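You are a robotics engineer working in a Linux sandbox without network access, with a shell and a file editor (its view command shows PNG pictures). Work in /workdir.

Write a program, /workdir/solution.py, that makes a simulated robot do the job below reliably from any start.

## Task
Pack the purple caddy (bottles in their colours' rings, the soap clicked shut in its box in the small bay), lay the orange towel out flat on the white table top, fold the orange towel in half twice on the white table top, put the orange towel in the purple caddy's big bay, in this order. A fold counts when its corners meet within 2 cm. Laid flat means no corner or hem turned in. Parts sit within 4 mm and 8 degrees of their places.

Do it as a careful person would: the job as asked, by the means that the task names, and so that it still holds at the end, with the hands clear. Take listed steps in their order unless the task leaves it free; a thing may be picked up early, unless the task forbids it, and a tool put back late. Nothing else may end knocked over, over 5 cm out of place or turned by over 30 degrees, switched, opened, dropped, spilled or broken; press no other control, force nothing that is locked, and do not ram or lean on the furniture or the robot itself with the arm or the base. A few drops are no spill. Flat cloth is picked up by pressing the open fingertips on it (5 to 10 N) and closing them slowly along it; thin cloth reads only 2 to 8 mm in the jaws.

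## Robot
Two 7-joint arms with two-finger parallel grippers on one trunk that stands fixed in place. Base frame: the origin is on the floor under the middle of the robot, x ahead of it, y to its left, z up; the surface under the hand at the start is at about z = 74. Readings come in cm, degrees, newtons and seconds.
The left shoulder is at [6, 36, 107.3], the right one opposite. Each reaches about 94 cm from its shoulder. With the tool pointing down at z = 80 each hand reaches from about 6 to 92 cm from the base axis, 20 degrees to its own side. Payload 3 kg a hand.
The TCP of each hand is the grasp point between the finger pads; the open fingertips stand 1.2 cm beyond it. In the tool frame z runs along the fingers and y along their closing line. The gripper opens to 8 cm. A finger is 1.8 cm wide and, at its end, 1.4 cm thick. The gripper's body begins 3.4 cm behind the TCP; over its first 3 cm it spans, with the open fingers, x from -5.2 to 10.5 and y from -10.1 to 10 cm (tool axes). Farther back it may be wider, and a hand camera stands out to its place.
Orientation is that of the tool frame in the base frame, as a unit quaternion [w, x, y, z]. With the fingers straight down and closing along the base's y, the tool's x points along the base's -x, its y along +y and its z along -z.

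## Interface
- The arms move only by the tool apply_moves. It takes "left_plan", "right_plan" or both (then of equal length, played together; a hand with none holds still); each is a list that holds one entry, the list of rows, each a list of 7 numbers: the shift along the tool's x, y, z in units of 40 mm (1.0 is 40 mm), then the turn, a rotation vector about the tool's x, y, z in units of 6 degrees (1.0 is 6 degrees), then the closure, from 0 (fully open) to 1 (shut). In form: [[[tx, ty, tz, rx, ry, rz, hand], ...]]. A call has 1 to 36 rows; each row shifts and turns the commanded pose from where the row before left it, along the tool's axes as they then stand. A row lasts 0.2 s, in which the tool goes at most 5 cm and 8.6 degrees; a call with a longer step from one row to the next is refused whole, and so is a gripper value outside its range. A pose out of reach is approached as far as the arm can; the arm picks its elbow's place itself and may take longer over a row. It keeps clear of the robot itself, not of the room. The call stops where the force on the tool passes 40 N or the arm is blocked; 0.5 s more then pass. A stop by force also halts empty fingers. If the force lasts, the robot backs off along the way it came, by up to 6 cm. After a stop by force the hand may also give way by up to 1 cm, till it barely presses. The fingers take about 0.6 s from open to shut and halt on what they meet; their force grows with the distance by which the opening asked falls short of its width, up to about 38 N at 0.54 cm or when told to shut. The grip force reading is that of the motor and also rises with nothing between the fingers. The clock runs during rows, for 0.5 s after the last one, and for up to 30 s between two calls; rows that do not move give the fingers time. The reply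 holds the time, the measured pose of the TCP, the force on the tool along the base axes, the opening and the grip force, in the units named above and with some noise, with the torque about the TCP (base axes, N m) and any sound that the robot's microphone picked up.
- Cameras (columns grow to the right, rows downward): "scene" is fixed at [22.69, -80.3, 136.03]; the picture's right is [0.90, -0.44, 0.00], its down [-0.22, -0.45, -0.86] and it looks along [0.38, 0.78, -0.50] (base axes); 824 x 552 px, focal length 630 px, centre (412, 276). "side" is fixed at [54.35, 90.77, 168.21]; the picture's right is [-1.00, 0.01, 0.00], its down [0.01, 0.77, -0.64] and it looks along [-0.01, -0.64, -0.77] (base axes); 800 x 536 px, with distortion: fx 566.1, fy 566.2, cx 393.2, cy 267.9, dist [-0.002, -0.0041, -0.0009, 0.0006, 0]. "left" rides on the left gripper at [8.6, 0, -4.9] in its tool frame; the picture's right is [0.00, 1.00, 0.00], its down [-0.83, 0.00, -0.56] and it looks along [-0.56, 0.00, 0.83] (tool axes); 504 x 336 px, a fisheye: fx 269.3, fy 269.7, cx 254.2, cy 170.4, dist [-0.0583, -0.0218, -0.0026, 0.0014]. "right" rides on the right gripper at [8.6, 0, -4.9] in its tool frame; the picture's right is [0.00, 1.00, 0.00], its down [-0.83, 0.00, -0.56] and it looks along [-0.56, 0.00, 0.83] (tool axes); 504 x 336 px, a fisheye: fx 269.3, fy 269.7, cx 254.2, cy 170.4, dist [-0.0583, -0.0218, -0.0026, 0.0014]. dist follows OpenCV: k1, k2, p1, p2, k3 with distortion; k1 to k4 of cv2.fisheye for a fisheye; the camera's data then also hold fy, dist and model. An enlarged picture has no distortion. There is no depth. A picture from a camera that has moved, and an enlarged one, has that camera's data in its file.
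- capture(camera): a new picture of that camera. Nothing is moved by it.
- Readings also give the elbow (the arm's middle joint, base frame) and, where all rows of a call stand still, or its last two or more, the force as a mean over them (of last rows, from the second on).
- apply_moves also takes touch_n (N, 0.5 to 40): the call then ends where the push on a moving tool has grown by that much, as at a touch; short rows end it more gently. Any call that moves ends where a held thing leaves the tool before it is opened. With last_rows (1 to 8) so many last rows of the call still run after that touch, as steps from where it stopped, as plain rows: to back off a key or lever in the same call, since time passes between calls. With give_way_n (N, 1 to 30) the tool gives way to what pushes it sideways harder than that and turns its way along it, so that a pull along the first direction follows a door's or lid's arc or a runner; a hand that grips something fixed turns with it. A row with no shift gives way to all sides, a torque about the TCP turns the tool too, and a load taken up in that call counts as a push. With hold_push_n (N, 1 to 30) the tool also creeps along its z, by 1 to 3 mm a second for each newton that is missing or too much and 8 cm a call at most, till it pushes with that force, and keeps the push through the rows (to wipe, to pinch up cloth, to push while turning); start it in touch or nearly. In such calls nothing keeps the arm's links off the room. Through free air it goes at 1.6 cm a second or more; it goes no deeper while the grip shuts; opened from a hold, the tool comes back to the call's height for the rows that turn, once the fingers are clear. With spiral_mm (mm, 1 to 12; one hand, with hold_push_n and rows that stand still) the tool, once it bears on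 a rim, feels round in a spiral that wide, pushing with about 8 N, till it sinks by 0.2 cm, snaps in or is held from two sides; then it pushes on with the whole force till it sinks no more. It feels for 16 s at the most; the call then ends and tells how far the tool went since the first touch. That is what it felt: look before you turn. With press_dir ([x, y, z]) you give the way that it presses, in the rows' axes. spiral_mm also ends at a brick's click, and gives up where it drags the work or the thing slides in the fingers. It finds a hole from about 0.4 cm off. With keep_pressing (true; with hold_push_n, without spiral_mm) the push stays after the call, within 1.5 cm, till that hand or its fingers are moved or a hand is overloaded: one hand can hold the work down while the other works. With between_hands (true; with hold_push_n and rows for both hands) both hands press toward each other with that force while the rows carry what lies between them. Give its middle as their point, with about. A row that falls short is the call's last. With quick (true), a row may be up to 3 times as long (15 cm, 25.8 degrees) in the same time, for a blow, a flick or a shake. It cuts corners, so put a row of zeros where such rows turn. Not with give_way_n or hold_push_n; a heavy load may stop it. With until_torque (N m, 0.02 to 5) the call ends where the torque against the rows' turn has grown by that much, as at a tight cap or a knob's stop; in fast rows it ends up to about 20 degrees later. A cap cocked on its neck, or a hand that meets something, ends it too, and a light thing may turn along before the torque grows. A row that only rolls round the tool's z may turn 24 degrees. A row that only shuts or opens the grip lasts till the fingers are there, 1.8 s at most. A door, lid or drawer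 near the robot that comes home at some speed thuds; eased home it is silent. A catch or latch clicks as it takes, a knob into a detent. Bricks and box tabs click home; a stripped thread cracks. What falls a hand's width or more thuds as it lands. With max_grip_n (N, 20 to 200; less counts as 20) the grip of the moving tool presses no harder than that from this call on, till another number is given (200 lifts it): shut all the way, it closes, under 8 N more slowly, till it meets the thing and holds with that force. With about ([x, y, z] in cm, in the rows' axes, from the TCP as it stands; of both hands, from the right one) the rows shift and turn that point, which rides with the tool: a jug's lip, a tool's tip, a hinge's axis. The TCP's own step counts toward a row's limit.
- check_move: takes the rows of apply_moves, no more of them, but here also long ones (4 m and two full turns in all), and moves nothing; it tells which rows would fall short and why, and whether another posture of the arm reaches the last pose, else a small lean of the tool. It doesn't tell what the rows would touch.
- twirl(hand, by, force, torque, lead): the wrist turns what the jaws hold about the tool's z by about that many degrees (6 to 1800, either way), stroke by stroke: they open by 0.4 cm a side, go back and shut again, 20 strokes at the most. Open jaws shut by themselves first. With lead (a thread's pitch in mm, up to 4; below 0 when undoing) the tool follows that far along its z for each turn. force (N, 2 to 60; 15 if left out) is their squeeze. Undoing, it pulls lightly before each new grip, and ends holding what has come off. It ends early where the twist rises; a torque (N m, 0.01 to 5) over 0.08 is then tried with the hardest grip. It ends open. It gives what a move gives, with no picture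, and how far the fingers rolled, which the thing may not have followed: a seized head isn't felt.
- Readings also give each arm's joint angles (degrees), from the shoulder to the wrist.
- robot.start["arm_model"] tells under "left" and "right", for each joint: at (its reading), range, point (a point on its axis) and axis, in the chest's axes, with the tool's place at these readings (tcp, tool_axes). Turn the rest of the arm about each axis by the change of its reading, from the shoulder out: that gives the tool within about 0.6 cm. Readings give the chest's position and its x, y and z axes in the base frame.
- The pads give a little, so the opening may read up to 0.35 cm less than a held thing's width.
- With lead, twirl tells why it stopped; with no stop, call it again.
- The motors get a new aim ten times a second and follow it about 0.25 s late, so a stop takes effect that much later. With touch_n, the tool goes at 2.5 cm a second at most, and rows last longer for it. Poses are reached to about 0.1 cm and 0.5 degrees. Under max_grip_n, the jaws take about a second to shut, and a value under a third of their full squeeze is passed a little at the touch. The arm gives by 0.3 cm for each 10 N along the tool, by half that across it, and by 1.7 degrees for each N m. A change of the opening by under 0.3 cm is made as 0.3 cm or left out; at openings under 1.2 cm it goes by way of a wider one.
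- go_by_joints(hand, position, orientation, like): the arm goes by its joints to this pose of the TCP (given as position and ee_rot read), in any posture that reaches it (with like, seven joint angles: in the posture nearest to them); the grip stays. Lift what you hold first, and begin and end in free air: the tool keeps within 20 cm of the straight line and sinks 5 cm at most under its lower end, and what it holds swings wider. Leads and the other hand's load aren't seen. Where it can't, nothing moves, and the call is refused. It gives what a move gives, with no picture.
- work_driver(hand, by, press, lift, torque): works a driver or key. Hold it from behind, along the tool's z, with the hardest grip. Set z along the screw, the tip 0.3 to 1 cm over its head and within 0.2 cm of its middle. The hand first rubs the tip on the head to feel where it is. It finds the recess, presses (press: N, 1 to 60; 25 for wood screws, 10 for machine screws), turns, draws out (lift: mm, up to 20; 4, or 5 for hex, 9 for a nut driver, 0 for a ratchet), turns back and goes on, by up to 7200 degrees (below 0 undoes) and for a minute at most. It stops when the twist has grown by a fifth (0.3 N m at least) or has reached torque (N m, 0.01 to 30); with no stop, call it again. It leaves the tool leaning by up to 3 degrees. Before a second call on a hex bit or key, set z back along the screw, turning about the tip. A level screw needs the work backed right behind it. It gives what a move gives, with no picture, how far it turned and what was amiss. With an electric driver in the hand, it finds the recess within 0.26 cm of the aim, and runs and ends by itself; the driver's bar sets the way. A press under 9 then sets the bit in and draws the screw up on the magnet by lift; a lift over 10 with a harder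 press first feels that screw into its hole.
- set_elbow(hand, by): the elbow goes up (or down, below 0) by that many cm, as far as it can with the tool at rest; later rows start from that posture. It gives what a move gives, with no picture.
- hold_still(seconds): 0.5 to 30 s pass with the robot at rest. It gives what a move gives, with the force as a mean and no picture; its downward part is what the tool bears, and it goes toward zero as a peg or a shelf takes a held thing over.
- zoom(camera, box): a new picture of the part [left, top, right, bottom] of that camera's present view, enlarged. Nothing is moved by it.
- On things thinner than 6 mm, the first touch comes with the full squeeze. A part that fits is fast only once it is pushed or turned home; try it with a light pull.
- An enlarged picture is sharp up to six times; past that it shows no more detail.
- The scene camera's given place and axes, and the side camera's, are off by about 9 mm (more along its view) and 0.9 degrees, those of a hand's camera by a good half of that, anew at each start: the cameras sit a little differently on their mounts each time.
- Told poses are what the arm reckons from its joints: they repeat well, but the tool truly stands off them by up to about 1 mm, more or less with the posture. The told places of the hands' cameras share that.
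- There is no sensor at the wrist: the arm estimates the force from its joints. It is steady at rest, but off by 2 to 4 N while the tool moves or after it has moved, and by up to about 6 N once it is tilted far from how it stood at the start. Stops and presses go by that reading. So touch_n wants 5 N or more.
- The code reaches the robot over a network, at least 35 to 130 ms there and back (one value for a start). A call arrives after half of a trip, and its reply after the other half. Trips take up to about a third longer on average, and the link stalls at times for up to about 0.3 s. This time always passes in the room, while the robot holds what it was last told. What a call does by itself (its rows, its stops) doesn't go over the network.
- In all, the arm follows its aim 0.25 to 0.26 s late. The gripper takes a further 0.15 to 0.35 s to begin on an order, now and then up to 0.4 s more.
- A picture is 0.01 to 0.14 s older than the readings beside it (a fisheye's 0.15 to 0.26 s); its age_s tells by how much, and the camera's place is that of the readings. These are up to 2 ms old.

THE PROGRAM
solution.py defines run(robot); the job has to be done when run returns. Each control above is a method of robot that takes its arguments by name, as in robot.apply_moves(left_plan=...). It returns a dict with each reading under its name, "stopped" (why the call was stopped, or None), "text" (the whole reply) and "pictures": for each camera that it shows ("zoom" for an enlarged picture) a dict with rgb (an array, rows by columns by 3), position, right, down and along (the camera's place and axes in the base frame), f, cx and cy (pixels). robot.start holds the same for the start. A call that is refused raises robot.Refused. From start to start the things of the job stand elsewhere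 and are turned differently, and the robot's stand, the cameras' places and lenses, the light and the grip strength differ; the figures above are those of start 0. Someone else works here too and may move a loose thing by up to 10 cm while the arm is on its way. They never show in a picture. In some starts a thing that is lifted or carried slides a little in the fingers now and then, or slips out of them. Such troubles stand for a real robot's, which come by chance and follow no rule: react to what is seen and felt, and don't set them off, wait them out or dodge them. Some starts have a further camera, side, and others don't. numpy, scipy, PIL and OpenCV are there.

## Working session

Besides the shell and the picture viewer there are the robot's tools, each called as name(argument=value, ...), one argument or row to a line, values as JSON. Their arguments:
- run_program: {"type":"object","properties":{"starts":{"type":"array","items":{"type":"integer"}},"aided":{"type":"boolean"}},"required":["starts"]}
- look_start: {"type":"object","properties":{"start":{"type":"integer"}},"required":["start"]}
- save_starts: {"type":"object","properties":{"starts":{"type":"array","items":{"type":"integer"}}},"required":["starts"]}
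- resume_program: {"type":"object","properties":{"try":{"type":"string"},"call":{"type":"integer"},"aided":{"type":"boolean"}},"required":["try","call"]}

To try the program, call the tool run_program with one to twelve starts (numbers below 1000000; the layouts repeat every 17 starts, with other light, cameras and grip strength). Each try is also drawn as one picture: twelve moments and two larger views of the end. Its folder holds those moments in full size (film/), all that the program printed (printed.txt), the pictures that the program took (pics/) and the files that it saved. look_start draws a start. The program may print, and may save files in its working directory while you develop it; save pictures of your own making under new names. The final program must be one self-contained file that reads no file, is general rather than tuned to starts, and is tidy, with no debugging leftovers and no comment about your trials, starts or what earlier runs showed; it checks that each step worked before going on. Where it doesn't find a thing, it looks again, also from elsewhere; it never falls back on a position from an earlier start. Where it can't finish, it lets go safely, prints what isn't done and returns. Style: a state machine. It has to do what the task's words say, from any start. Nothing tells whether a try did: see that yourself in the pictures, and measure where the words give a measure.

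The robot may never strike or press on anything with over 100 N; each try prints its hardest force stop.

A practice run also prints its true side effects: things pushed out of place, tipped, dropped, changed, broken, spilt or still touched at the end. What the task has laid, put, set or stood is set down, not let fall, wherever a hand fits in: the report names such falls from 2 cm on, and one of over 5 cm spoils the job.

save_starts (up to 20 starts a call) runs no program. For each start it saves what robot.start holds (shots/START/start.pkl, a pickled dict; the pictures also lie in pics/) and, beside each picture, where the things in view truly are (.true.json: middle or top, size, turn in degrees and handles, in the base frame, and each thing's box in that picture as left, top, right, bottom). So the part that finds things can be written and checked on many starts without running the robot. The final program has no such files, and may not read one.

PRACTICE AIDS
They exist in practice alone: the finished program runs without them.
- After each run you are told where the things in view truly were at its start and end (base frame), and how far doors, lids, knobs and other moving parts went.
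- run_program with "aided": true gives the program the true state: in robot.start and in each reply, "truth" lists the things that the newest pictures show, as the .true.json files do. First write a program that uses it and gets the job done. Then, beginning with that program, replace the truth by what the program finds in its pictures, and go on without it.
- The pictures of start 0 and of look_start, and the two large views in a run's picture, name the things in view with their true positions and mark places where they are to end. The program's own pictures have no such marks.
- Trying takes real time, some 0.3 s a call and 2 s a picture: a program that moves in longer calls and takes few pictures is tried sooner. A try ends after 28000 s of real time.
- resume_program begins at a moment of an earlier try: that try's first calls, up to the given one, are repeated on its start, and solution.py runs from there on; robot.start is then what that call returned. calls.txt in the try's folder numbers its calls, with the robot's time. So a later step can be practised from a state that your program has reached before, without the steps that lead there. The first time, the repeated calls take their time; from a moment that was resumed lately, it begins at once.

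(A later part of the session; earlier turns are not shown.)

```bash
cd /workdir; cat dev/cloth.py dev/job.py dev/dbg.py
```

```text
# ------------------------------------------------------------ seeing cloth

TOWEL_LENGTH, TOWEL_WIDTH = 45.0, 27.3
CLOTH_Z = TABLE_Z + 0.4


@dataclass(frozen=True, eq=False)
class Tip:
    """A point of the towel's outline. `fill` is the cloth's share of a circle round it: a quarter at a flat corner."""
    p: np.ndarray
    inward: np.ndarray
    fill: float


@dataclass(frozen=True, eq=False)
class Sheet:
    """Cloth that lies as a rectangle, or nearly. Its corners go round from near right by far right to near left."""
    corners: np.ndarray

    @property
    def centre(self):
        return self.corners.mean(axis=0)

    @property
    def ahead(self):
        return unit(self.corners[1] + self.corners[2] - 2.0 * self.centre)

    @property
    def left(self):
        return direction(heading(self.ahead) + 90.0)

    @property
    def sides(self):
        """The lengths of the right, far, left and near side."""
        return np.linalg.norm(np.roll(self.corners, -1, axis=0) - self.corners, axis=1)

    def near(self, hand):
        return self.corners[3 if hand == "left" else 0]

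    def far(self, hand):
        return self.corners[2 if hand == "left" else 1]


class Cloth:
    """The towel as one view shows it from above, taken to lie at height z."""

    def __init__(self, view, low, high, z=CLOTH_Z):
        self.chart = chart = Chart(view, low - 3.0, high + 3.0, 0.2, UP * z)
        parts = chart.parts(chart.mask("orange", 0.3), 5.0, 15.0) + [np.zeros_like(chart.seen)]
        on_table = ((chart.xy > low + 0.5) & (chart.xy < high - 0.5)).all(axis=2)
        both = parts[0] | self.cream(parts[0], on_table & chart.seen)
        self.mask = ndimage.binary_fill_holes(~chart.grown(~chart.grown(both, 0.7), 0.7))
        self.border = chart.border(self.mask) if self.mask.any() else np.zeros((0, 2))
        self.share = self.mask.sum() * chart.cell ** 2 / (TOWEL_LENGTH * TOWEL_WIDTH)
        self.whole = not (chart.grown(self.mask, 1.0) & ~chart.seen).any()

    def cream(self, orange, table):
        """The stripes beside the orange: they are a little warmer in colour than the table near them."""
        chart = self.chart
        red, _, blue = cv2.split(cv2.GaussianBlur(chart.rgb, (0, 0), 0.2 / chart.cell))
        warmth = (red - blue) / (red + blue + 1.0)
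        beside = chart.grown(orange, 2.5)
        bare = (table & ~beside & (chart.saturation < 0.18)).astype(np.float32)
        total, weight = (cv2.GaussianBlur(image, (0, 0), 2.0 / chart.cell) for image in (warmth * bare, bare))
        cream = table & beside & ~orange & (warmth - total / (weight + 1e-4) > 0.033)
        return chart.grown(~chart.grown(~cream, 0.45), 0.45)

    def tips(self):
        """The points that stick out, the sharpest first."""
        chart, found = self.chart, []
        disc = chart.disc(4.0).astype(np.float32)
        fills = cv2.filter2D((self.mask | ~chart.seen).astype(np.float32), -1, disc / disc.sum())[chart.cells(self.border)]
        inside = chart.xy[self.mask]
        for k in np.argsort(fills):
            p = self.border[k]
            if fills[k] < 0.41 and all(norm(p - tip.p) > 5.0 for tip in found):
                near = inside[np.linalg.norm(inside - p, axis=1) < 5.0]
                found.append(Tip(p, unit(near.mean(axis=0) - p), float(fills[k])))
        return found

    def corner(self, guess, outwards, reach=7.0):
        """Where the two hems meet that face these ways near the guess; None if they don't both show."""
        points = self.border[~self.chart.grown(~self.chart.seen, 0.6)[self.chart.cells(self.border)]]
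        offsets = (points - guess) @ np.transpose(outwards)
        hems = [offsets[(offsets[:, 1 - k] > -reach) & (offsets[:, 1 - k] < -1.5) & (offsets[:, k] > offsets[:, 1 - k])
                        & (offsets[:, k] < reach), k] for k in (0, 1)]
        if min(len(hem) for hem in hems) < 8:
            return None
        return guess + np.array([np.median(hem) + self.chart.cell / 2 for hem in hems]) @ outwards

    def sheet(self):
        """The four-cornered shape round the towel."""
        *_, angle = cv2.minAreaRect(self.border.astype(np.float32))
        axes = np.array([direction(wrap(angle, 90.0) + quarter) for quarter in (0.0, 90.0)])
        corners = []
        for signs in ((-1, -1), (1, -1), (1, 1), (-1, 1)):
            outwards = axes * np.array(signs)[:, None]
            corner = self.border[np.argmax(self.border @ outwards.sum(axis=0))]
            for _ in range(2):
                found = self.corner(corner, outwards)
                corner = corner if found is None else found
            corners.append(corner)
        return Sheet(np.array(corners))

    def gap(self, point):
        """How far this point is from the towel's outline."""
        return float(np.linalg.norm(self.border - point, axis=1).min(initial=np.inf))

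    def lies_as(self, width, length, short, over, blunt):
        """Whether the towel fills a rectangle of this size: its sides no more than so much short or over,
        and no corner more than so much blunt."""
        sheet = self.sheet()
        excess = sheet.sides - [width, length, width, length]
        return (self.whole and (excess > -np.array(short * 2)).all() and (excess < over * 2).all()
                and max(self.gap(corner) for corner in sheet.corners) < blunt)


# -------------------------------------------------------- the state machine

class State(Enum):
    """Each state has its method in Job, which does the step, checks it and returns the next state."""
    LOOK_ROUND = auto()
    PACK_BOTTLE = auto()
    PACK_SOAP = auto()
    PUT_LID_ON = auto()
    CLICK_LID = auto()
    PACK_BOX = auto()
    CHECK_CADDY = auto()
    REVIEW_TABLE = auto()
    JUDGE_TOWEL = auto()
    SPREAD = auto()
    SMOOTH = auto()
    FOLD = auto()
    STOW = auto()
    CHECK_BAY = auto()
    REGAIN_TOWEL = auto()
    GIVE_UP = auto()
    FINISH = auto()


MOST_SETBACKS, MOST_STEPS = 20, 140
MOST_SETBACKS, MOST_STEPS = 8, 40  # DBG
BOX_TOLERANCES = (0.28, 0.35, 0.45)          # for the first setting down of the soap box, the second, and later ones


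class Job:
    def __init__(self, robot):
        self.rig, self.world = Rig(robot), World()
        self.hands = Hands(self.rig, self.world)
        self.survey = Survey(self.rig, self.world, self.hands)
        self.packing = Packing(self.rig, self.world, self.hands)
        self.fingers = Fingers(self.rig, self.world, self.hands)
        self.spreading = Spreading(self.rig, self.world, self.fingers)
        self.folding = Folding(self.rig, self.world, self.fingers)
        self.surveyed = self.clicked = self.packed = self.stowed = False
        self.box_tries = self.smoothings = self.folds = 0
        self.cloth = None

    def run(self):
        state, setbacks = State.LOOK_ROUND, 0
        for _ in range(MOST_STEPS):
            log('STATE', state.name, self.rig.state['time_s'])  # DBG
            try:
                state = getattr(self, state.name.lower())()
            except (Setback, self.rig.robot.Refused) as setback:
                print(f"{state.name}: {setback}")
                st(self.rig, 'SETBACK ' + str(setback))  # DBG
                setbacks += 1
                state = self.after_setback(state)
            if state is State.FINISH or setbacks > MOST_SETBACKS:
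                break
        self.finish()

    def after_setback(self, state):
        if not self.surveyed:
            return State.LOOK_ROUND
        if not self.packed:
            return State.REVIEW_TABLE
        self.resume_spreading = state is State.SPREAD
        return State.REGAIN_TOWEL

    def look_round(self):
        self.survey.first_look()
        self.surveyed = True
        return self.next_to_pack()

    def next_to_pack(self):
        loose = self.world.loose
        steps = ((State.PACK_BOTTLE, any(bottle.name in loose for bottle in BOTTLES)), (State.PACK_SOAP, SOAP.name in loose),
                 (State.PUT_LID_ON, LID.name in loose), (State.CLICK_LID, not self.clicked), (State.PACK_BOX, BOX.name in loose))
        return next((state for state, due in steps if due), State.CHECK_CADDY)

    def pack_bottle(self):
        self.packing.bottle(next(bottle for bottle in BOTTLES if bottle.name in self.world.loose))
        return self.next_to_pack()

    def pack_soap(self):
        self.packing.soap()
        return self.next_to_pack()

    def put_lid_on(self):
        self.packing.lid()
        return self.next_to_pack()

    def click_lid(self):
        self.packing.click()
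        self.clicked = True
        return self.next_to_pack()

    def pack_box(self):
        self.packing.box()
        self.box_tries += 1
        return State.CHECK_CADDY

    def check_caddy(self):
        tolerance = BOX_TOLERANCES[min(self.box_tries, len(BOX_TOLERANCES)) - 1]
        if not self.packing.check(self.survey.inspect_caddy(), tolerance):
            return State.PACK_BOX
        self.packed, self.world.towel = True, []
        log('PACKED')  # DBG
        _pickle.dump((self.rig.mounts, self.world.low, self.world.high, self.world.caddy.p, self.world.caddy.yaw, self.world.rings), open('world.pkl', 'wb'))  # DBG
        return State.JUDGE_TOWEL

    def review_table(self):
        for hand in HANDS:
            self.hands.let_go(hand)
        self.survey.review()
        return self.next_to_pack()

    def judge_towel(self):
        """Looks at how the towel lies, which is the check of the step before, and goes on from there."""
        cloth = self.cloth = self.fingers.overview(CLOTH_Z + 0.5 * self.folds)
        if self.folds == 2 and cloth.lies_as(TOWEL_WIDTH / 2, TOWEL_LENGTH / 2, [3.0, 3.0], [3.0, 3.0], 3.0):
            return State.STOW
        if self.folds == 1 and cloth.lies_as(TOWEL_WIDTH / 2, TOWEL_LENGTH, [3.0, 3.0], [3.0, 3.0], 3.0):
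            return State.FOLD
        self.folds = 0
        if cloth.share > 0.95 and cloth.lies_as(TOWEL_WIDTH, TOWEL_LENGTH, [1.2, 1.2], [2.0, 2.0], 1.3) and self.smoothings:
            return State.FOLD
        if cloth.share > 0.75 and cloth.lies_as(TOWEL_WIDTH, TOWEL_LENGTH, [8.0, 8.0], [3.0, 3.0], 3.0) and self.smoothings < 3:
            return State.SMOOTH
        self.smoothings = 0
        return State.SPREAD

    def spread(self):
        if self.fingers.holding:
            self.spreading.step()
        else:
            self.spreading.begin(self.cloth)
        return State.SPREAD if self.fingers.holding else State.JUDGE_TOWEL

    def smooth(self):
        self.smoothings += 1
        self.spreading.smooth(self.cloth.sheet())
        return State.JUDGE_TOWEL

    def fold(self):
        (self.folding.second if self.folds else self.folding.first)(self.cloth.sheet())
        self.folds += 1
        return State.JUDGE_TOWEL

    def stow(self):
        self.folding.stow(self.cloth.sheet())
        return State.CHECK_BAY

    def check_bay(self):
        bay = self.world.caddy.place(BIG_BAY)
        self.fingers.travel({"right": self.fingers.lookout("right", bay)})
        cloth = self.fingers.look("right", CLOTH_Z + 1.5)
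        self.stowed = True
        return State.FINISH

    def regain_towel(self):
        fingers = self.fingers
        fingers.forget_lost()
        if fingers.holding and not self.resume_spreading:
            fingers.release(list(fingers.holding))
        return State.SPREAD if fingers.holding else State.JUDGE_TOWEL

    def finish(self):
        print("done" if self.stowed else "not done")


def run(robot):
    Job(robot).run()

# ---- development helpers
import time as _time, pickle as _pickle
_T0 = _time.time()
def log(*a):
    print('[%4.0f]' % (_time.time() - _T0), *[_r(x) for x in a], flush=True, file=_LOG)
_LOG = open('log.txt', 'a') if __name__ != 'lib' else None
def _r(x):
    if isinstance(x, np.ndarray): return np.round(x, 2).tolist()
    if isinstance(x, (list, tuple)): return [_r(y) for y in x]
    return round(float(x), 2) if isinstance(x, (float, np.floating)) else x
def truth(rig, cam='scene'):
    r = rig.robot.capture(camera=cam)
    return {t['name']: t for t in r.get('truth', [])}
def st(rig, tag, hands=HANDS):
    log(tag, rig.state['time_s'], *[f"{h[0]} {rig.state[h+'_position']} F{rig.state[h+'_force']} w{rig.width(h)} J{np.round(rig.state[h+'_joint angles']).astype(int).tolist()}" for h in hands], rig.sounds, rig.state.get('stopped') and rig.state['stopped'][:90])
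_NAMES = {'red bottle': 'rinse bottle', 'green bottle': 'shampoo bottle', 'soap': 'soap bar', 'soap box': 'soap box', 'lid': 'soap box lid', 'caddy': 'bath caddy'}
def true_of(rig, name):
    return {t['name']: t for t in rig.state.get('truth') or []}.get(_NAMES.get(name, name))
def report(rig, thing, tag):
    t = thing and true_of(rig, thing.name)
    if not t: return
    c = thing.place(UP * t['size'][2] / 2)
    log('   error', thing.name, tag, c - t['centre'], 'yaw', 0. if thing.round else wrap(thing.yaw - t['yaw'] - 90 * (thing.name == 'caddy'), 180.), 'true tilt', t.get('tilt'), 'at', t['centre'])
_SHOWN = [0]
def show(rig, cloths, tag):
    t = true_of(rig, 'orange towel')
    ims = []
    for c in cloths:
        ch = c.chart
        im = (ch.rgb * 1.1).clip(0, 255).astype(np.uint8) // np.where(ch.seen, 1, 2).astype(np.uint8)[..., None]
        im = np.ascontiguousarray(im)
        cv2.drawContours(im, cv2.findContours(c.mask.astype(np.uint8), cv2.RETR_LIST, 1)[0], -1, (0, 0, 0), 1)
        px = lambda xy: tuple(int(v) for v in ((np.asarray(xy) - ch.low) / ch.cell)[::-1])
        for tip in c.tips(): cv2.line(im, px(tip.p), px(tip.p + 4 * tip.inward), (0, 0, 255), 2)
        for k, p in enumerate(t['own_corners'] if t else []):
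            cv2.circle(im, px(ch.cast(np.array([p], float))[0]), 5, [(255, 0, 0), (0, 200, 0), (0, 160, 255), (255, 0, 255)][k], 2)
        ims.append(im[::-1, ::-1])
    _SHOWN[0] += 1
    cv2.imwrite('t%02d_%s.png' % (_SHOWN[0], tag), np.hstack(ims)[..., ::-1])
    if tag == 'over':
        c = list(cloths)[0]; s = c.sheet()
        log('  cloth', _SHOWN[0], 'share', c.share, 'whole', c.whole, 'sides', s.sides, 'gaps', [c.gap(p) for p in s.corners], 'corners', s.corners,
            'TRUE', t and (t.get('lies_open'), t['top_z'], t['own_corners']))
def true_corners(rig, tag):
    t = true_of(rig, 'orange towel')
    if t: log('   TRUE', tag, t['own_corners'], t.get('lies_open'), t['top_z'])
```

```bash
cd /workdir; cat dev/core.py dev/hands.py
```

```text
"""Pack the caddy, then spread, fold and stow the towel.

Lengths are in cm and angles in degrees, in the robot's base frame.
"""
from dataclasses import dataclass, field, replace
from enum import Enum, auto

import cv2
import numpy as np
from scipy import ndimage
from scipy.optimize import least_squares
from scipy.spatial.transform import Rotation

HANDS = ("left", "right")
SIDE = {"left": 1.0, "right": -1.0}
OTHER = {"left": "right", "right": "left"}
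SHOULDER = {h: np.array([6.0, 36.0 * SIDE[h], 107.3]) for h in HANDS}
TABLE_Z = 74.0
TIP = 1.2                    # the fingertips stand this far beyond the TCP
FULL_OPENING = 8.0
UP = np.array([0.0, 0.0, 1.0])
FINGERS_DOWN = np.diag([-1.0, 1.0, -1.0])


class Setback(Exception):
    """A step did not work; the state machine looks again and goes on from there."""


# ---------------------------------------------------------------- geometry

def unit(v):
    v = np.asarray(v, float)
    return v / max(np.linalg.norm(v), 1e-9)


def norm(v):
    return float(np.linalg.norm(v))


def heading(v):
    return float(np.degrees(np.arctan2(v[1], v[0])))


def direction(angle):
    return np.array([np.cos(np.radians(angle)), np.sin(np.radians(angle))])


def wrap(angle, period=360.0):
    return (angle + period / 2) % period - period / 2


def at(xy, z):
    return np.array([xy[0], xy[1], z], float)


def turn(rotvec):
    return Rotation.from_rotvec(np.asarray(rotvec, float), degrees=True).as_matrix()


def turn_z(angle):
    return turn([0.0, 0.0, angle])


@dataclass(frozen=True)
class Pose:
    """A tool pose: place, turn about the vertical, and the way the fingertips lean."""
    p: np.ndarray
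    yaw: float = 0.0
    lean: np.ndarray = field(default_factory=lambda: np.zeros(2))

    @property
    def R(self):
        return turn([self.lean[1], -self.lean[0], 0.0]) @ turn_z(self.yaw) @ FINGERS_DOWN

    @staticmethod
    def of(p, R):
        z = R[:, 2]
        lean = unit(z[:2]) * np.degrees(np.arctan2(norm(z[:2]), -z[2]))
        level = turn([lean[1], -lean[0], 0.0]).T @ R
        return Pose(np.array(p, float), heading(-level[:, 0]), lean)

    def moved(self, shift):
        return replace(self, p=self.p + shift)

    def raised(self, height):
        return self.moved(UP * height)

    def at_height(self, z):
        return replace(self, p=at(self.p, z))

    def spun(self, angle):
        return Pose(self.p, self.yaw + angle, turn_z(angle)[:2, :2] @ self.lean)

    def toward(self, other, s):
        return Pose(self.p + s * (other.p - self.p), self.yaw + s * (other.yaw - self.yaw),
                    self.lean + s * (other.lean - self.lean))


def wrist_roll(hand, pose):
    """The tool's turn, counted from the middle of the last joint's range."""
    middle = heading(pose.p - 20.7 * pose.R[:, 2] - SHOULDER[hand]) - 45.0 * SIDE[hand]
    return wrap(pose.yaw - middle), middle


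def unwound(hand, pose):
    roll, middle = wrist_roll(hand, pose)
    return replace(pose, yaw=middle + roll)


def reach_margin(hand, pose):
    """How easily the arm takes this pose, in cm; below zero it does not."""
    z = pose.R[:, 2]
    back = SHOULDER[hand] - (pose.p - 20.7 * z)
    along = back @ z
    span = np.hypot(norm(back - along * z) - 8.8, along)
    across_trunk = -SIDE[hand] * heading(-back)
    return min(70.5 - span, (span - 14.0) / 3.0, (68.0 - across_trunk) / 2.0, (160.0 - abs(wrist_roll(hand, pose)[0])) / 3.0)


def leaned_out(hand, p, yaw, least=2.0):
    """A pose at p for carrying cloth: fingers down, or leaned away from the shoulder to get there."""
    away = unit((np.asarray(p) - SHOULDER[hand])[:2])
    poses = [Pose(np.array(p, float), yaw, away * angle) for angle in range(0, 50, 5)]
    return next((q for q in poses if reach_margin(hand, q) >= least), poses[-1])


# ------------------------------------------------------------------- robot

class Arm:
    """The joints of one arm, after the model that the robot gives of itself."""

    def __init__(self, hand, model, chest):
        self.hand, self.rest, self.limits = hand, np.array(model["at"]), np.array(model["range"])
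        self.axes = np.array([unit(axis) for axis in model["axis"]])
        self.points = np.array(model["point"] + [model["tcp"]]) + chest
        self.tool = Rotation.from_matrix(np.array(model["tool_axes"]).T).as_matrix()

    def forward(self, joints):
        """The tool's place and axes, and their rates with the joints."""
        R, axes, points = np.eye(3), [], [self.points[0]]
        turns = turn(self.axes * (joints - self.rest)[:, None])
        for axis, step, link in zip(self.axes, turns, np.diff(self.points, axis=0)):
            axes.append(R @ axis)
            R = R @ step
            points.append(points[-1] + R @ link)
        rates = np.cross(axes, points[-1] - np.array(points[:-1]))
        return points[-1], R @ self.tool, np.hstack([rates / 30.0, axes]).T

    def posture(self, pose):
        """Joint angles for this pose with the elbow up and the arm as little twisted as can be."""
        pose, side = unwound(self.hand, pose), SIDE[self.hand]
        azimuth = heading(pose.p - 20.7 * pose.R[:, 2] - SHOULDER[self.hand])
        joints = np.array([-side * azimuth, 20.0, 0.0, 110.0, 0.0, 50.0, side * (pose.yaw - azimuth)])
        twist = np.diag([0.0, 0.0, 0.01, 0.0, 0.01, 0.0, 0.0])
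        for _ in range(25):
            p, R, rates = self.forward(joints)
            error = np.r_[(pose.p - p) / 30.0, Rotation.from_matrix(pose.R @ R.T).as_rotvec()]
            change = np.linalg.lstsq(np.vstack([rates, twist, 0.02 * np.eye(7)]),
                                     np.r_[error, -twist @ np.radians(joints), np.zeros(7)], rcond=None)[0]
            joints = joints + np.degrees(change) * min(1.0, 0.4 / max(abs(change).max(), 1e-9))
        return joints


class Rig:
    """The two arms, driven by poses instead of rows."""

    def __init__(self, robot):
        self.robot = robot
        self.state = dict(robot.start)
        self.opening = {h: FULL_OPENING if self.width(h) > 1.5 else 0.0 for h in HANDS}
        self.aim = {h: self.pose(h) for h in HANDS}
        self.sounds = ""
        self.mounts = {h: np.zeros(6) for h in HANDS}
        self.arms = {h: Arm(h, robot.start["arm_model"][h], robot.start["chest position"]) for h in HANDS}

    def pose(self, hand):
        w, x, y, z = self.state[hand + "_ee_rot"]
        R = Rotation.from_quat([x, y, z, w]).as_matrix()
        return unwound(hand, Pose.of(self.state[hand + "_position"], R))

    def width(self, hand):
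        return self.state[hand + "_gripper_width"]

    def joints(self, hand):
        return np.array(self.state[hand + "_joint angles"])

    def force(self, hand):
        return np.array(self.state[hand + "_force"])

    def note(self, reply):
        self.state.update(reply)
        self.sounds += " ".join(line for line in reply["text"].lower().splitlines() if line.startswith("heard"))
        return reply

    def row(self, hand, a, b):
        Ra = a.R
        spin = Rotation.from_matrix(Ra.T @ b.R).as_rotvec(degrees=True)
        closure = max(0.0, 1.0 - self.opening[hand] / FULL_OPENING)
        return [float(v) for v in (*(Ra.T @ (b.p - a.p) / 4.0), *(spin / 6.0), closure)]

    def play(self, plans, **options):
        """Runs the rows; returns why they stopped early, or None."""
        for first in range(0, len(next(iter(plans.values()))), 36):
            rows = {h + "_plan": [plan[first:first + 36]] for h, plan in plans.items()}
            reply = self.note(self.robot.apply_moves(**rows, **options))
            if reply["stopped"]:
                return reply["stopped"]
        return None

    def move(self, paths, step=4.5, **options):
        """Leads each hand through its poses, all hands in step."""
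        paths = {h: [unwound(h, q) for q in (path if isinstance(path, list) else [path])]
                 for h, path in paths.items()}
        now = {h: self.aim[h] for h in paths}
        plans = {h: [] for h in paths}
        for k in range(len(next(iter(paths.values())))):
            count = max(max(norm(path[k].p - now[h].p) / step,
                            np.hypot(path[k].yaw - now[h].yaw, norm(path[k].lean - now[h].lean)) / 8.0)
                        for h, path in paths.items())
            count = max(1, int(np.ceil(count)))
            for h, path in paths.items():
                line = [now[h].toward(path[k], i / count) for i in range(count + 1)]
                plans[h] += [self.row(h, a, b) for a, b in zip(line, line[1:])]
                now[h] = path[k]
        stopped = self.play(plans, **options)
        for h in paths:
            reached = self.pose(h)
            arrived = not stopped and norm(reached.p - now[h].p) < 0.6
            self.aim[h] = now[h] if arrived and "hold_push_n" not in options else reached
        return stopped

    def go(self, paths, step=4.5, **options):
        """A move through free air that has to arrive."""
        goals = {h: path[-1] if isinstance(path, list) else path for h, path in paths.items()}
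        for attempt in (paths, goals):
            stopped = self.move(attempt, step, **options)
            if stopped or all(norm(self.pose(h).p - goal.p) < 1.0 for h, goal in goals.items()):
                break
        for h, goal in goals.items():
            if stopped or norm(self.pose(h).p - goal.p) > 1.5:
                raise Setback(f"the {h} hand did not get to {np.round(goal.p, 1)}: {stopped}")

    def untwist(self, hand, tolerance=20.0):
        """Brings the arm, which winds up on its ways, back to its plain posture. Only in free air."""
        pose = self.aim[hand]
        plain = self.arms[hand].posture(pose)
        if abs(plain - self.joints(hand)).max() > tolerance:
            x, y, z, w = Rotation.from_matrix(pose.R).as_quat()
            try:
                self.note(self.robot.go_by_joints(hand=hand, position=pose.p.tolist(),
                                                  orientation=[w, x, y, z], like=plain.tolist()))
            except self.robot.Refused as refusal:
                print(f"the {hand} arm keeps its posture: {refusal}")

    def settle(self, hand, goal):
        """Takes out what is left between the tool and its goal."""
        for _ in range(2):
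            error = goal.p - self.pose(hand).p
            if norm(error) < 0.04:
                break
            self.move({hand: replace(goal, p=self.aim[hand].p + error)})

    def grip(self, openings, rows=1, **options):
        """Drives the jaws to these openings, spread over so many rows."""
        plans = {}
        for h, opening in openings.items():
            steps = np.linspace(self.opening[h] if opening < self.opening[h] else self.width(h),
                                opening, rows + 1)[1:].clip(0.0, FULL_OPENING)
            plans[h] = [[0.0] * 6 + [float(1.0 - w / FULL_OPENING)] for w in steps]
            self.opening[h] = opening
        self.play(plans, **options)

    def wait(self, seconds):
        self.note(self.robot.hold_still(seconds=seconds))

    def look(self, hand):
        """A picture from this hand's camera, taken once the arm has come to rest."""
        self.wait(0.5)
        picture = self.note(self.robot.capture(camera=hand))["pictures"][hand]
        return View(picture, self.mounts[hand], self.width(hand))


# --------------------------------------------------------------- the hands

GATE = {h: Pose(np.array([30.0, 48.0 * SIDE[h], 110.0]), 10.0 * SIDE[h]) for h in HANDS}
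PARK = {h: Pose(np.array([18.0, 70.0 * SIDE[h], 110.0]), 30.0 * SIDE[h]) for h in HANDS}
FREE_Z = 93.0                 # an empty hand passes over everything at this height


class Hands:
    """Moves over the table, and taking and setting down rigid things."""

    def __init__(self, rig, world):
        self.rig, self.world = rig, world
        self.loads = {}               # hand: the thing that it holds

    def over_table(self, pose):
        """The nearest pose in which the hand can turn without passing the table's left edge."""
        return replace(pose, p=np.minimum(pose.p, [np.inf, self.world.high[1] - 9.0, np.inf]))

    def route(self, hand, goal):
        """Up, round and down to the goal."""
        start = self.rig.aim[hand]
        across = arc(hand, self.over_table(start), self.over_table(goal), 8)
        return [pose.at_height(max(pose.p[2], FREE_Z)) for pose in [start] + across + [goal]] + [goal]

    def travel(self, hand, goal):
        rig = self.rig
        if self.parked(hand):
            rig.go({hand: GATE[hand]})
        if abs(rig.arms[hand].posture(rig.aim[hand]) - rig.joints(hand)).max() > 60.0:
            rig.go({hand: self.route(hand, self.home(hand))})
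            rig.untwist(hand)
        rig.go({hand: self.route(hand, goal)})

    def home(self, hand):
        """A pose high over the table's near side in which the arm is at ease."""
        y = np.clip(self.rig.aim[hand].p[1], *sorted((SIDE[hand] * 5.0, SIDE[hand] * 45.0)))
        return Pose(np.array([45.0, min(y, self.world.high[1] - 18.0), 106.0]))

    def parked(self, hand):
        return norm(self.rig.aim[hand].p - PARK[hand].p) < 10.0

    def park(self, hand):
        if not self.parked(hand):
            self.travel(hand, GATE[hand])
            self.rig.go({hand: PARK[hand]})

    def take_turn(self, hand):
        self.park(OTHER[hand])

    def take(self, name, plan_for):
        """Grips the thing, following it if it has been moved; returns the transfer that it was taken for."""
        rig, world = self.rig, self.world
        for _ in range(5):
            thing = world.loose[name]
            plan = plan_for(thing)
            hand, load = plan.hand, Load.of(thing, plan.take)
            log('take', name, hand, 'score', plan.score, plan.take.p, plan.take.yaw, plan.take.lean, '->', plan.put.p, plan.put.yaw, plan.put.lean)  # DBG
            self.take_turn(hand)
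            rig.opening[hand] = FULL_OPENING
            self.travel(hand, plan.take.at_height(max(thing.hull[:, 2].max() + 6.5, 86.0)))
            found = world.follow(rig.look(hand), name, 12.0)
            report(rig, found, 'before the grip')  # DBG
            if found is None:
                raise Setback(f"the {name} is not where it was")
            in_place = norm(found.centre - thing.centre) < 1.0 and (thing.round or abs(wrap(found.yaw - thing.yaw, 180.0)) < 10.0)
            if in_place and self.grasp(hand, found, load.pose_for(found, plan.take)):
                self.loads[hand] = load
                del world.loose[name]
                return plan
            self.let_go(hand)
        raise Setback(f"the {name} does not let itself be taken")

    def grasp(self, hand, thing, pose):
        """Feels the open fingers down round the thing and shuts them; tells whether they hold it."""
        rig, width = self.rig, grip_width(thing, pose)
        rig.opening[hand] = width + PLAY_TO_TAKE
        rig.go({hand: pose.at_height(thing.hull[:, 2].max() + TIP + 1.0)})
        if rig.move({hand: pose}, 0.5, touch_n=8.0):
            st(rig, 'MISS met something', [hand])  # DBG
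            return False
        rig.settle(hand, pose)
        rig.grip({hand: 0.0})
        st(rig, 'gripped' if abs(rig.width(hand) - width) < 0.4 else 'MISS', [hand])  # DBG
        return abs(rig.width(hand) - width) < 0.4

    def check_grip(self, hand, width, name):
        if abs(self.rig.width(hand) - width) > 0.4:
            raise Setback(f"the jaws read {self.rig.width(hand):.1f} cm, not {width:.1f}, round the {name}")

    def carry(self, hand, goal, margin=1.8):
        """Lifts the load clear of all that is on its way and brings it to hover over the goal."""
        rig, load, width = self.rig, self.loads[hand], self.rig.width(hand)
        start, goal = rig.aim[hand], unwound(hand, goal)
        spin = goal.yaw - start.yaw
        ends = [self.over_table(pose) if abs(spin) > 15.0 else pose for pose in (start, goal)]
        way = self.world.low_way(hand, load.thing, ends[0].p[:2], ends[1].p[:2])
        shares = np.linspace(0.0, 1.0, max(len(way), 2 + int(abs(spin) / 7.0)))
        way = np.array([np.interp(shares, np.linspace(0.0, 1.0, len(way)), column) for column in way.T]).T
        poses = [start] + [replace(start.spun(s * spin), p=at(xy, start.p[2])) for s, xy in zip(shares, way)] + [goal]
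        poses = [start] + [a.toward(b, s) for a, b in zip(poses, poses[1:])
                           for s in np.linspace(0.0, 1.0, 2 + int(norm(b.p[:2] - a.p[:2]) / 3.0 + norm(b.lean - a.lean) / 8.0))[1:]]
        obstacles = self.world.obstacles()
        clouds = [np.vstack([hand_points(pose, width), load.at(pose).hull]) for pose in poses]
        height = margin + max(pose.p[2] + (obstacles.ground(cloud, 1.5) - cloud[:, 2]).max() for pose, cloud in zip(poses, clouds))
        log('   carry', len(poses), 'height', height - start.p[2])  # DBG
        rig.go({hand: [pose.at_height(height) for pose in poses]}, 2.5)
        self.check_grip(hand, width, load.thing.name)

    def lower(self, hand, pose, force=8.0, margin=1.8):
        """Carries the load over its place and feels it down; returns by how much it stayed too high."""
        rig, width = self.rig, self.rig.width(hand)
        self.carry(hand, pose, margin)
        rig.settle(hand, pose.at_height(rig.aim[hand].p[2]))
        for _ in range(3):
            rig.move({hand: rig.aim[hand].at_height(pose.p[2] - 0.4)}, 0.3, touch_n=force)
            st(rig, 'lowered', [hand])  # DBG
            if rig.pose(hand).p[2] - pose.p[2] < 0.9:
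                break
        self.check_grip(hand, width, self.loads[hand].thing.name)
        return rig.pose(hand).p[2] - pose.p[2]

    def release(self, hand):
        """Opens the fingers and draws them up; returns the thing where it was left."""
        rig = self.rig
        thing = self.loads.pop(hand).at(rig.pose(hand))
        rig.grip({hand: max(grip_width(thing, rig.pose(hand)), rig.width(hand)) + PLAY_TO_LEAVE})
        rig.go({hand: rig.aim[hand].at_height(max(thing.hull[:, 2].max() + 6.5, 86.0))}, 3.0)
        rig.opening[hand] = FULL_OPENING
        return thing

    def let_go(self, hand):
        """Sets down what the hand may still hold, on a free spot, and leaves the hand open and clear."""
        rig, world = self.rig, self.world
        if hand in self.loads:
            load = self.loads[hand]
            thing = load.at(rig.aim[hand])
            if rig.width(hand) > 1.5:
                spot = world.free_spots(thing, thing.centre)[0]
                pose = load.pose_for(thing.on_table(), rig.aim[hand]) if thing.R[2, 2] > 0.8 else rig.aim[hand]
                pose = pose.moved(at(spot - thing.centre, TABLE_Z - load.at(pose).hull[:, 2].min()))
                self.lower(hand, pose, 6.0, 3.0)
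            world.loose[thing.name] = self.release(hand)
        elif rig.aim[hand].p[2] < FREE_Z:
            rig.grip({hand: rig.width(hand) + 1.0})
            rig.go({hand: rig.aim[hand].at_height(FREE_Z)}, 3.0)
        rig.opening[hand] = FULL_OPENING

    def poke(self, thing):
        """Brings a hand over the thing; returns it and its pose with the fingertips on the thing's top."""
        obstacles, top = self.world.obstacles(thing.name), at(thing.centre, thing.hull[:, 2].max() + TIP)

        def ease(option):
            hand, pose = option
            room = min(reach_margin(hand, pose.raised(6.0)), obstacles.clearance(hand_points(pose, 1.0)), 1.5)
            return room - 0.5 * self.parked(hand) - 0.001 * abs(wrap(pose.yaw - self.rig.aim[hand].yaw))
        hand, pose = max(((hand, leaned_out(hand, top, thing.yaw + spin)) for hand in HANDS
                          for spin in np.arange(0.0, 360.0, 45.0)), key=lambda option: ease(option) - 0.1 * norm(option[1].lean))
        self.take_turn(hand)
        if norm(self.rig.aim[hand].p - pose.p) > 8.0 or abs(wrap(pose.yaw - self.rig.aim[hand].yaw)) > 10.0:
            self.travel(hand, pose.raised(6.0))
        return hand, pose

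    def drag(self, thing):
        """Draws a thing that is hemmed in toward free room, with the fingertips pressed on its top."""
        rig = self.rig
        pull = 5.0 * unit(at(self.world.free_spots(thing, (thing.centre + HANDY) / 2)[0] - thing.centre, 0.0))
        hand, pose = self.poke(thing)
        rig.opening[hand] = 1.0
        rig.go({hand: [pose.raised(5.0), pose.raised(2.0)]}, 1.0)
        if rig.move({hand: pose.raised(-2.0)}, 0.3, touch_n=6.0):
            rig.move({hand: [rig.aim[hand].raised(-0.1), rig.aim[hand].moved(pull - 0.1 * UP)]}, 0.4, touch_n=15.0)
```

```bash
cd /workdir; cat tl.sh tm.py fails.sh; ls runs | tail; ls runs/041* | head -40
```

```text
#!/bin/bash
# usage: tl.sh RUN START [width] : towel part of the log, shortened
sed -n '/PACKED/,$p' runs/$1_start$2/log.txt | sed -E 's/ J\[[^]]*\]//g; s/heard: snap//; s/ None$//; s/, /,/g' | cut -c1-${3:-200}
import sys,glob,cv2,numpy as np,os
# tm.py RUN kinds start... : the towel pictures of each start in a row (kinds: far|close|all)
rows=[]
for s in sys.argv[3:]:
    fs=sorted(glob.glob(f'runs/{sys.argv[1]}_start{s}/t[0-9]*.png'))
    fs=[f for f in fs if sys.argv[2]=='all' or sys.argv[2] in f]
    ims=[cv2.resize(cv2.imread(f)[60:, 20:400],(220,184),interpolation=cv2.INTER_AREA) for f in fs]
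    for f,i in zip(fs,ims): cv2.putText(i,s+':'+os.path.basename(f)[1:3],(3,14),0,0.5,(0,0,255),2)
    rows+=[ims[k:k+9] for k in range(0,len(ims),9)]
n=max(map(len,rows))
cv2.imwrite('/tmp/m.png',np.vstack([np.hstack(r+[r[0]*0]*(n-len(r))) for r in rows]))
#!/bin/bash
# usage: fails.sh RUN [n]
for d in runs/$1_start*; do echo "== $d"; grep -h "SETBACK\|MISS" $d/log.txt | head -${2:-3} | cut -c1-${3:-190}; done
040_start6
040_start8
041_start0
041_start1
041_start10
041_start15
041_start3
041_start6
041_start7
041_start8
runs/041_start0:
calls.txt
film
film.png
log.txt
pics
printed.txt
solution.py
t01_over.png
t02_over.png
t03_close.png
t04_close.png
t05_close.png
t06_close.png
t07_close.png
t08_close.png
t09_close.png
t10_close.png
t11_close.png
t12_close.png
t13_close.png
world.pkl

runs/041_start1:
calls.txt
film
film.png
log.txt
pics
printed.txt
solution.py
t01_over.png
t02_over.png
t03_close.png
t04_close.png
t05_close.png
t06_over.png
t07_close.png
t08_close.png
t09_over.png
```

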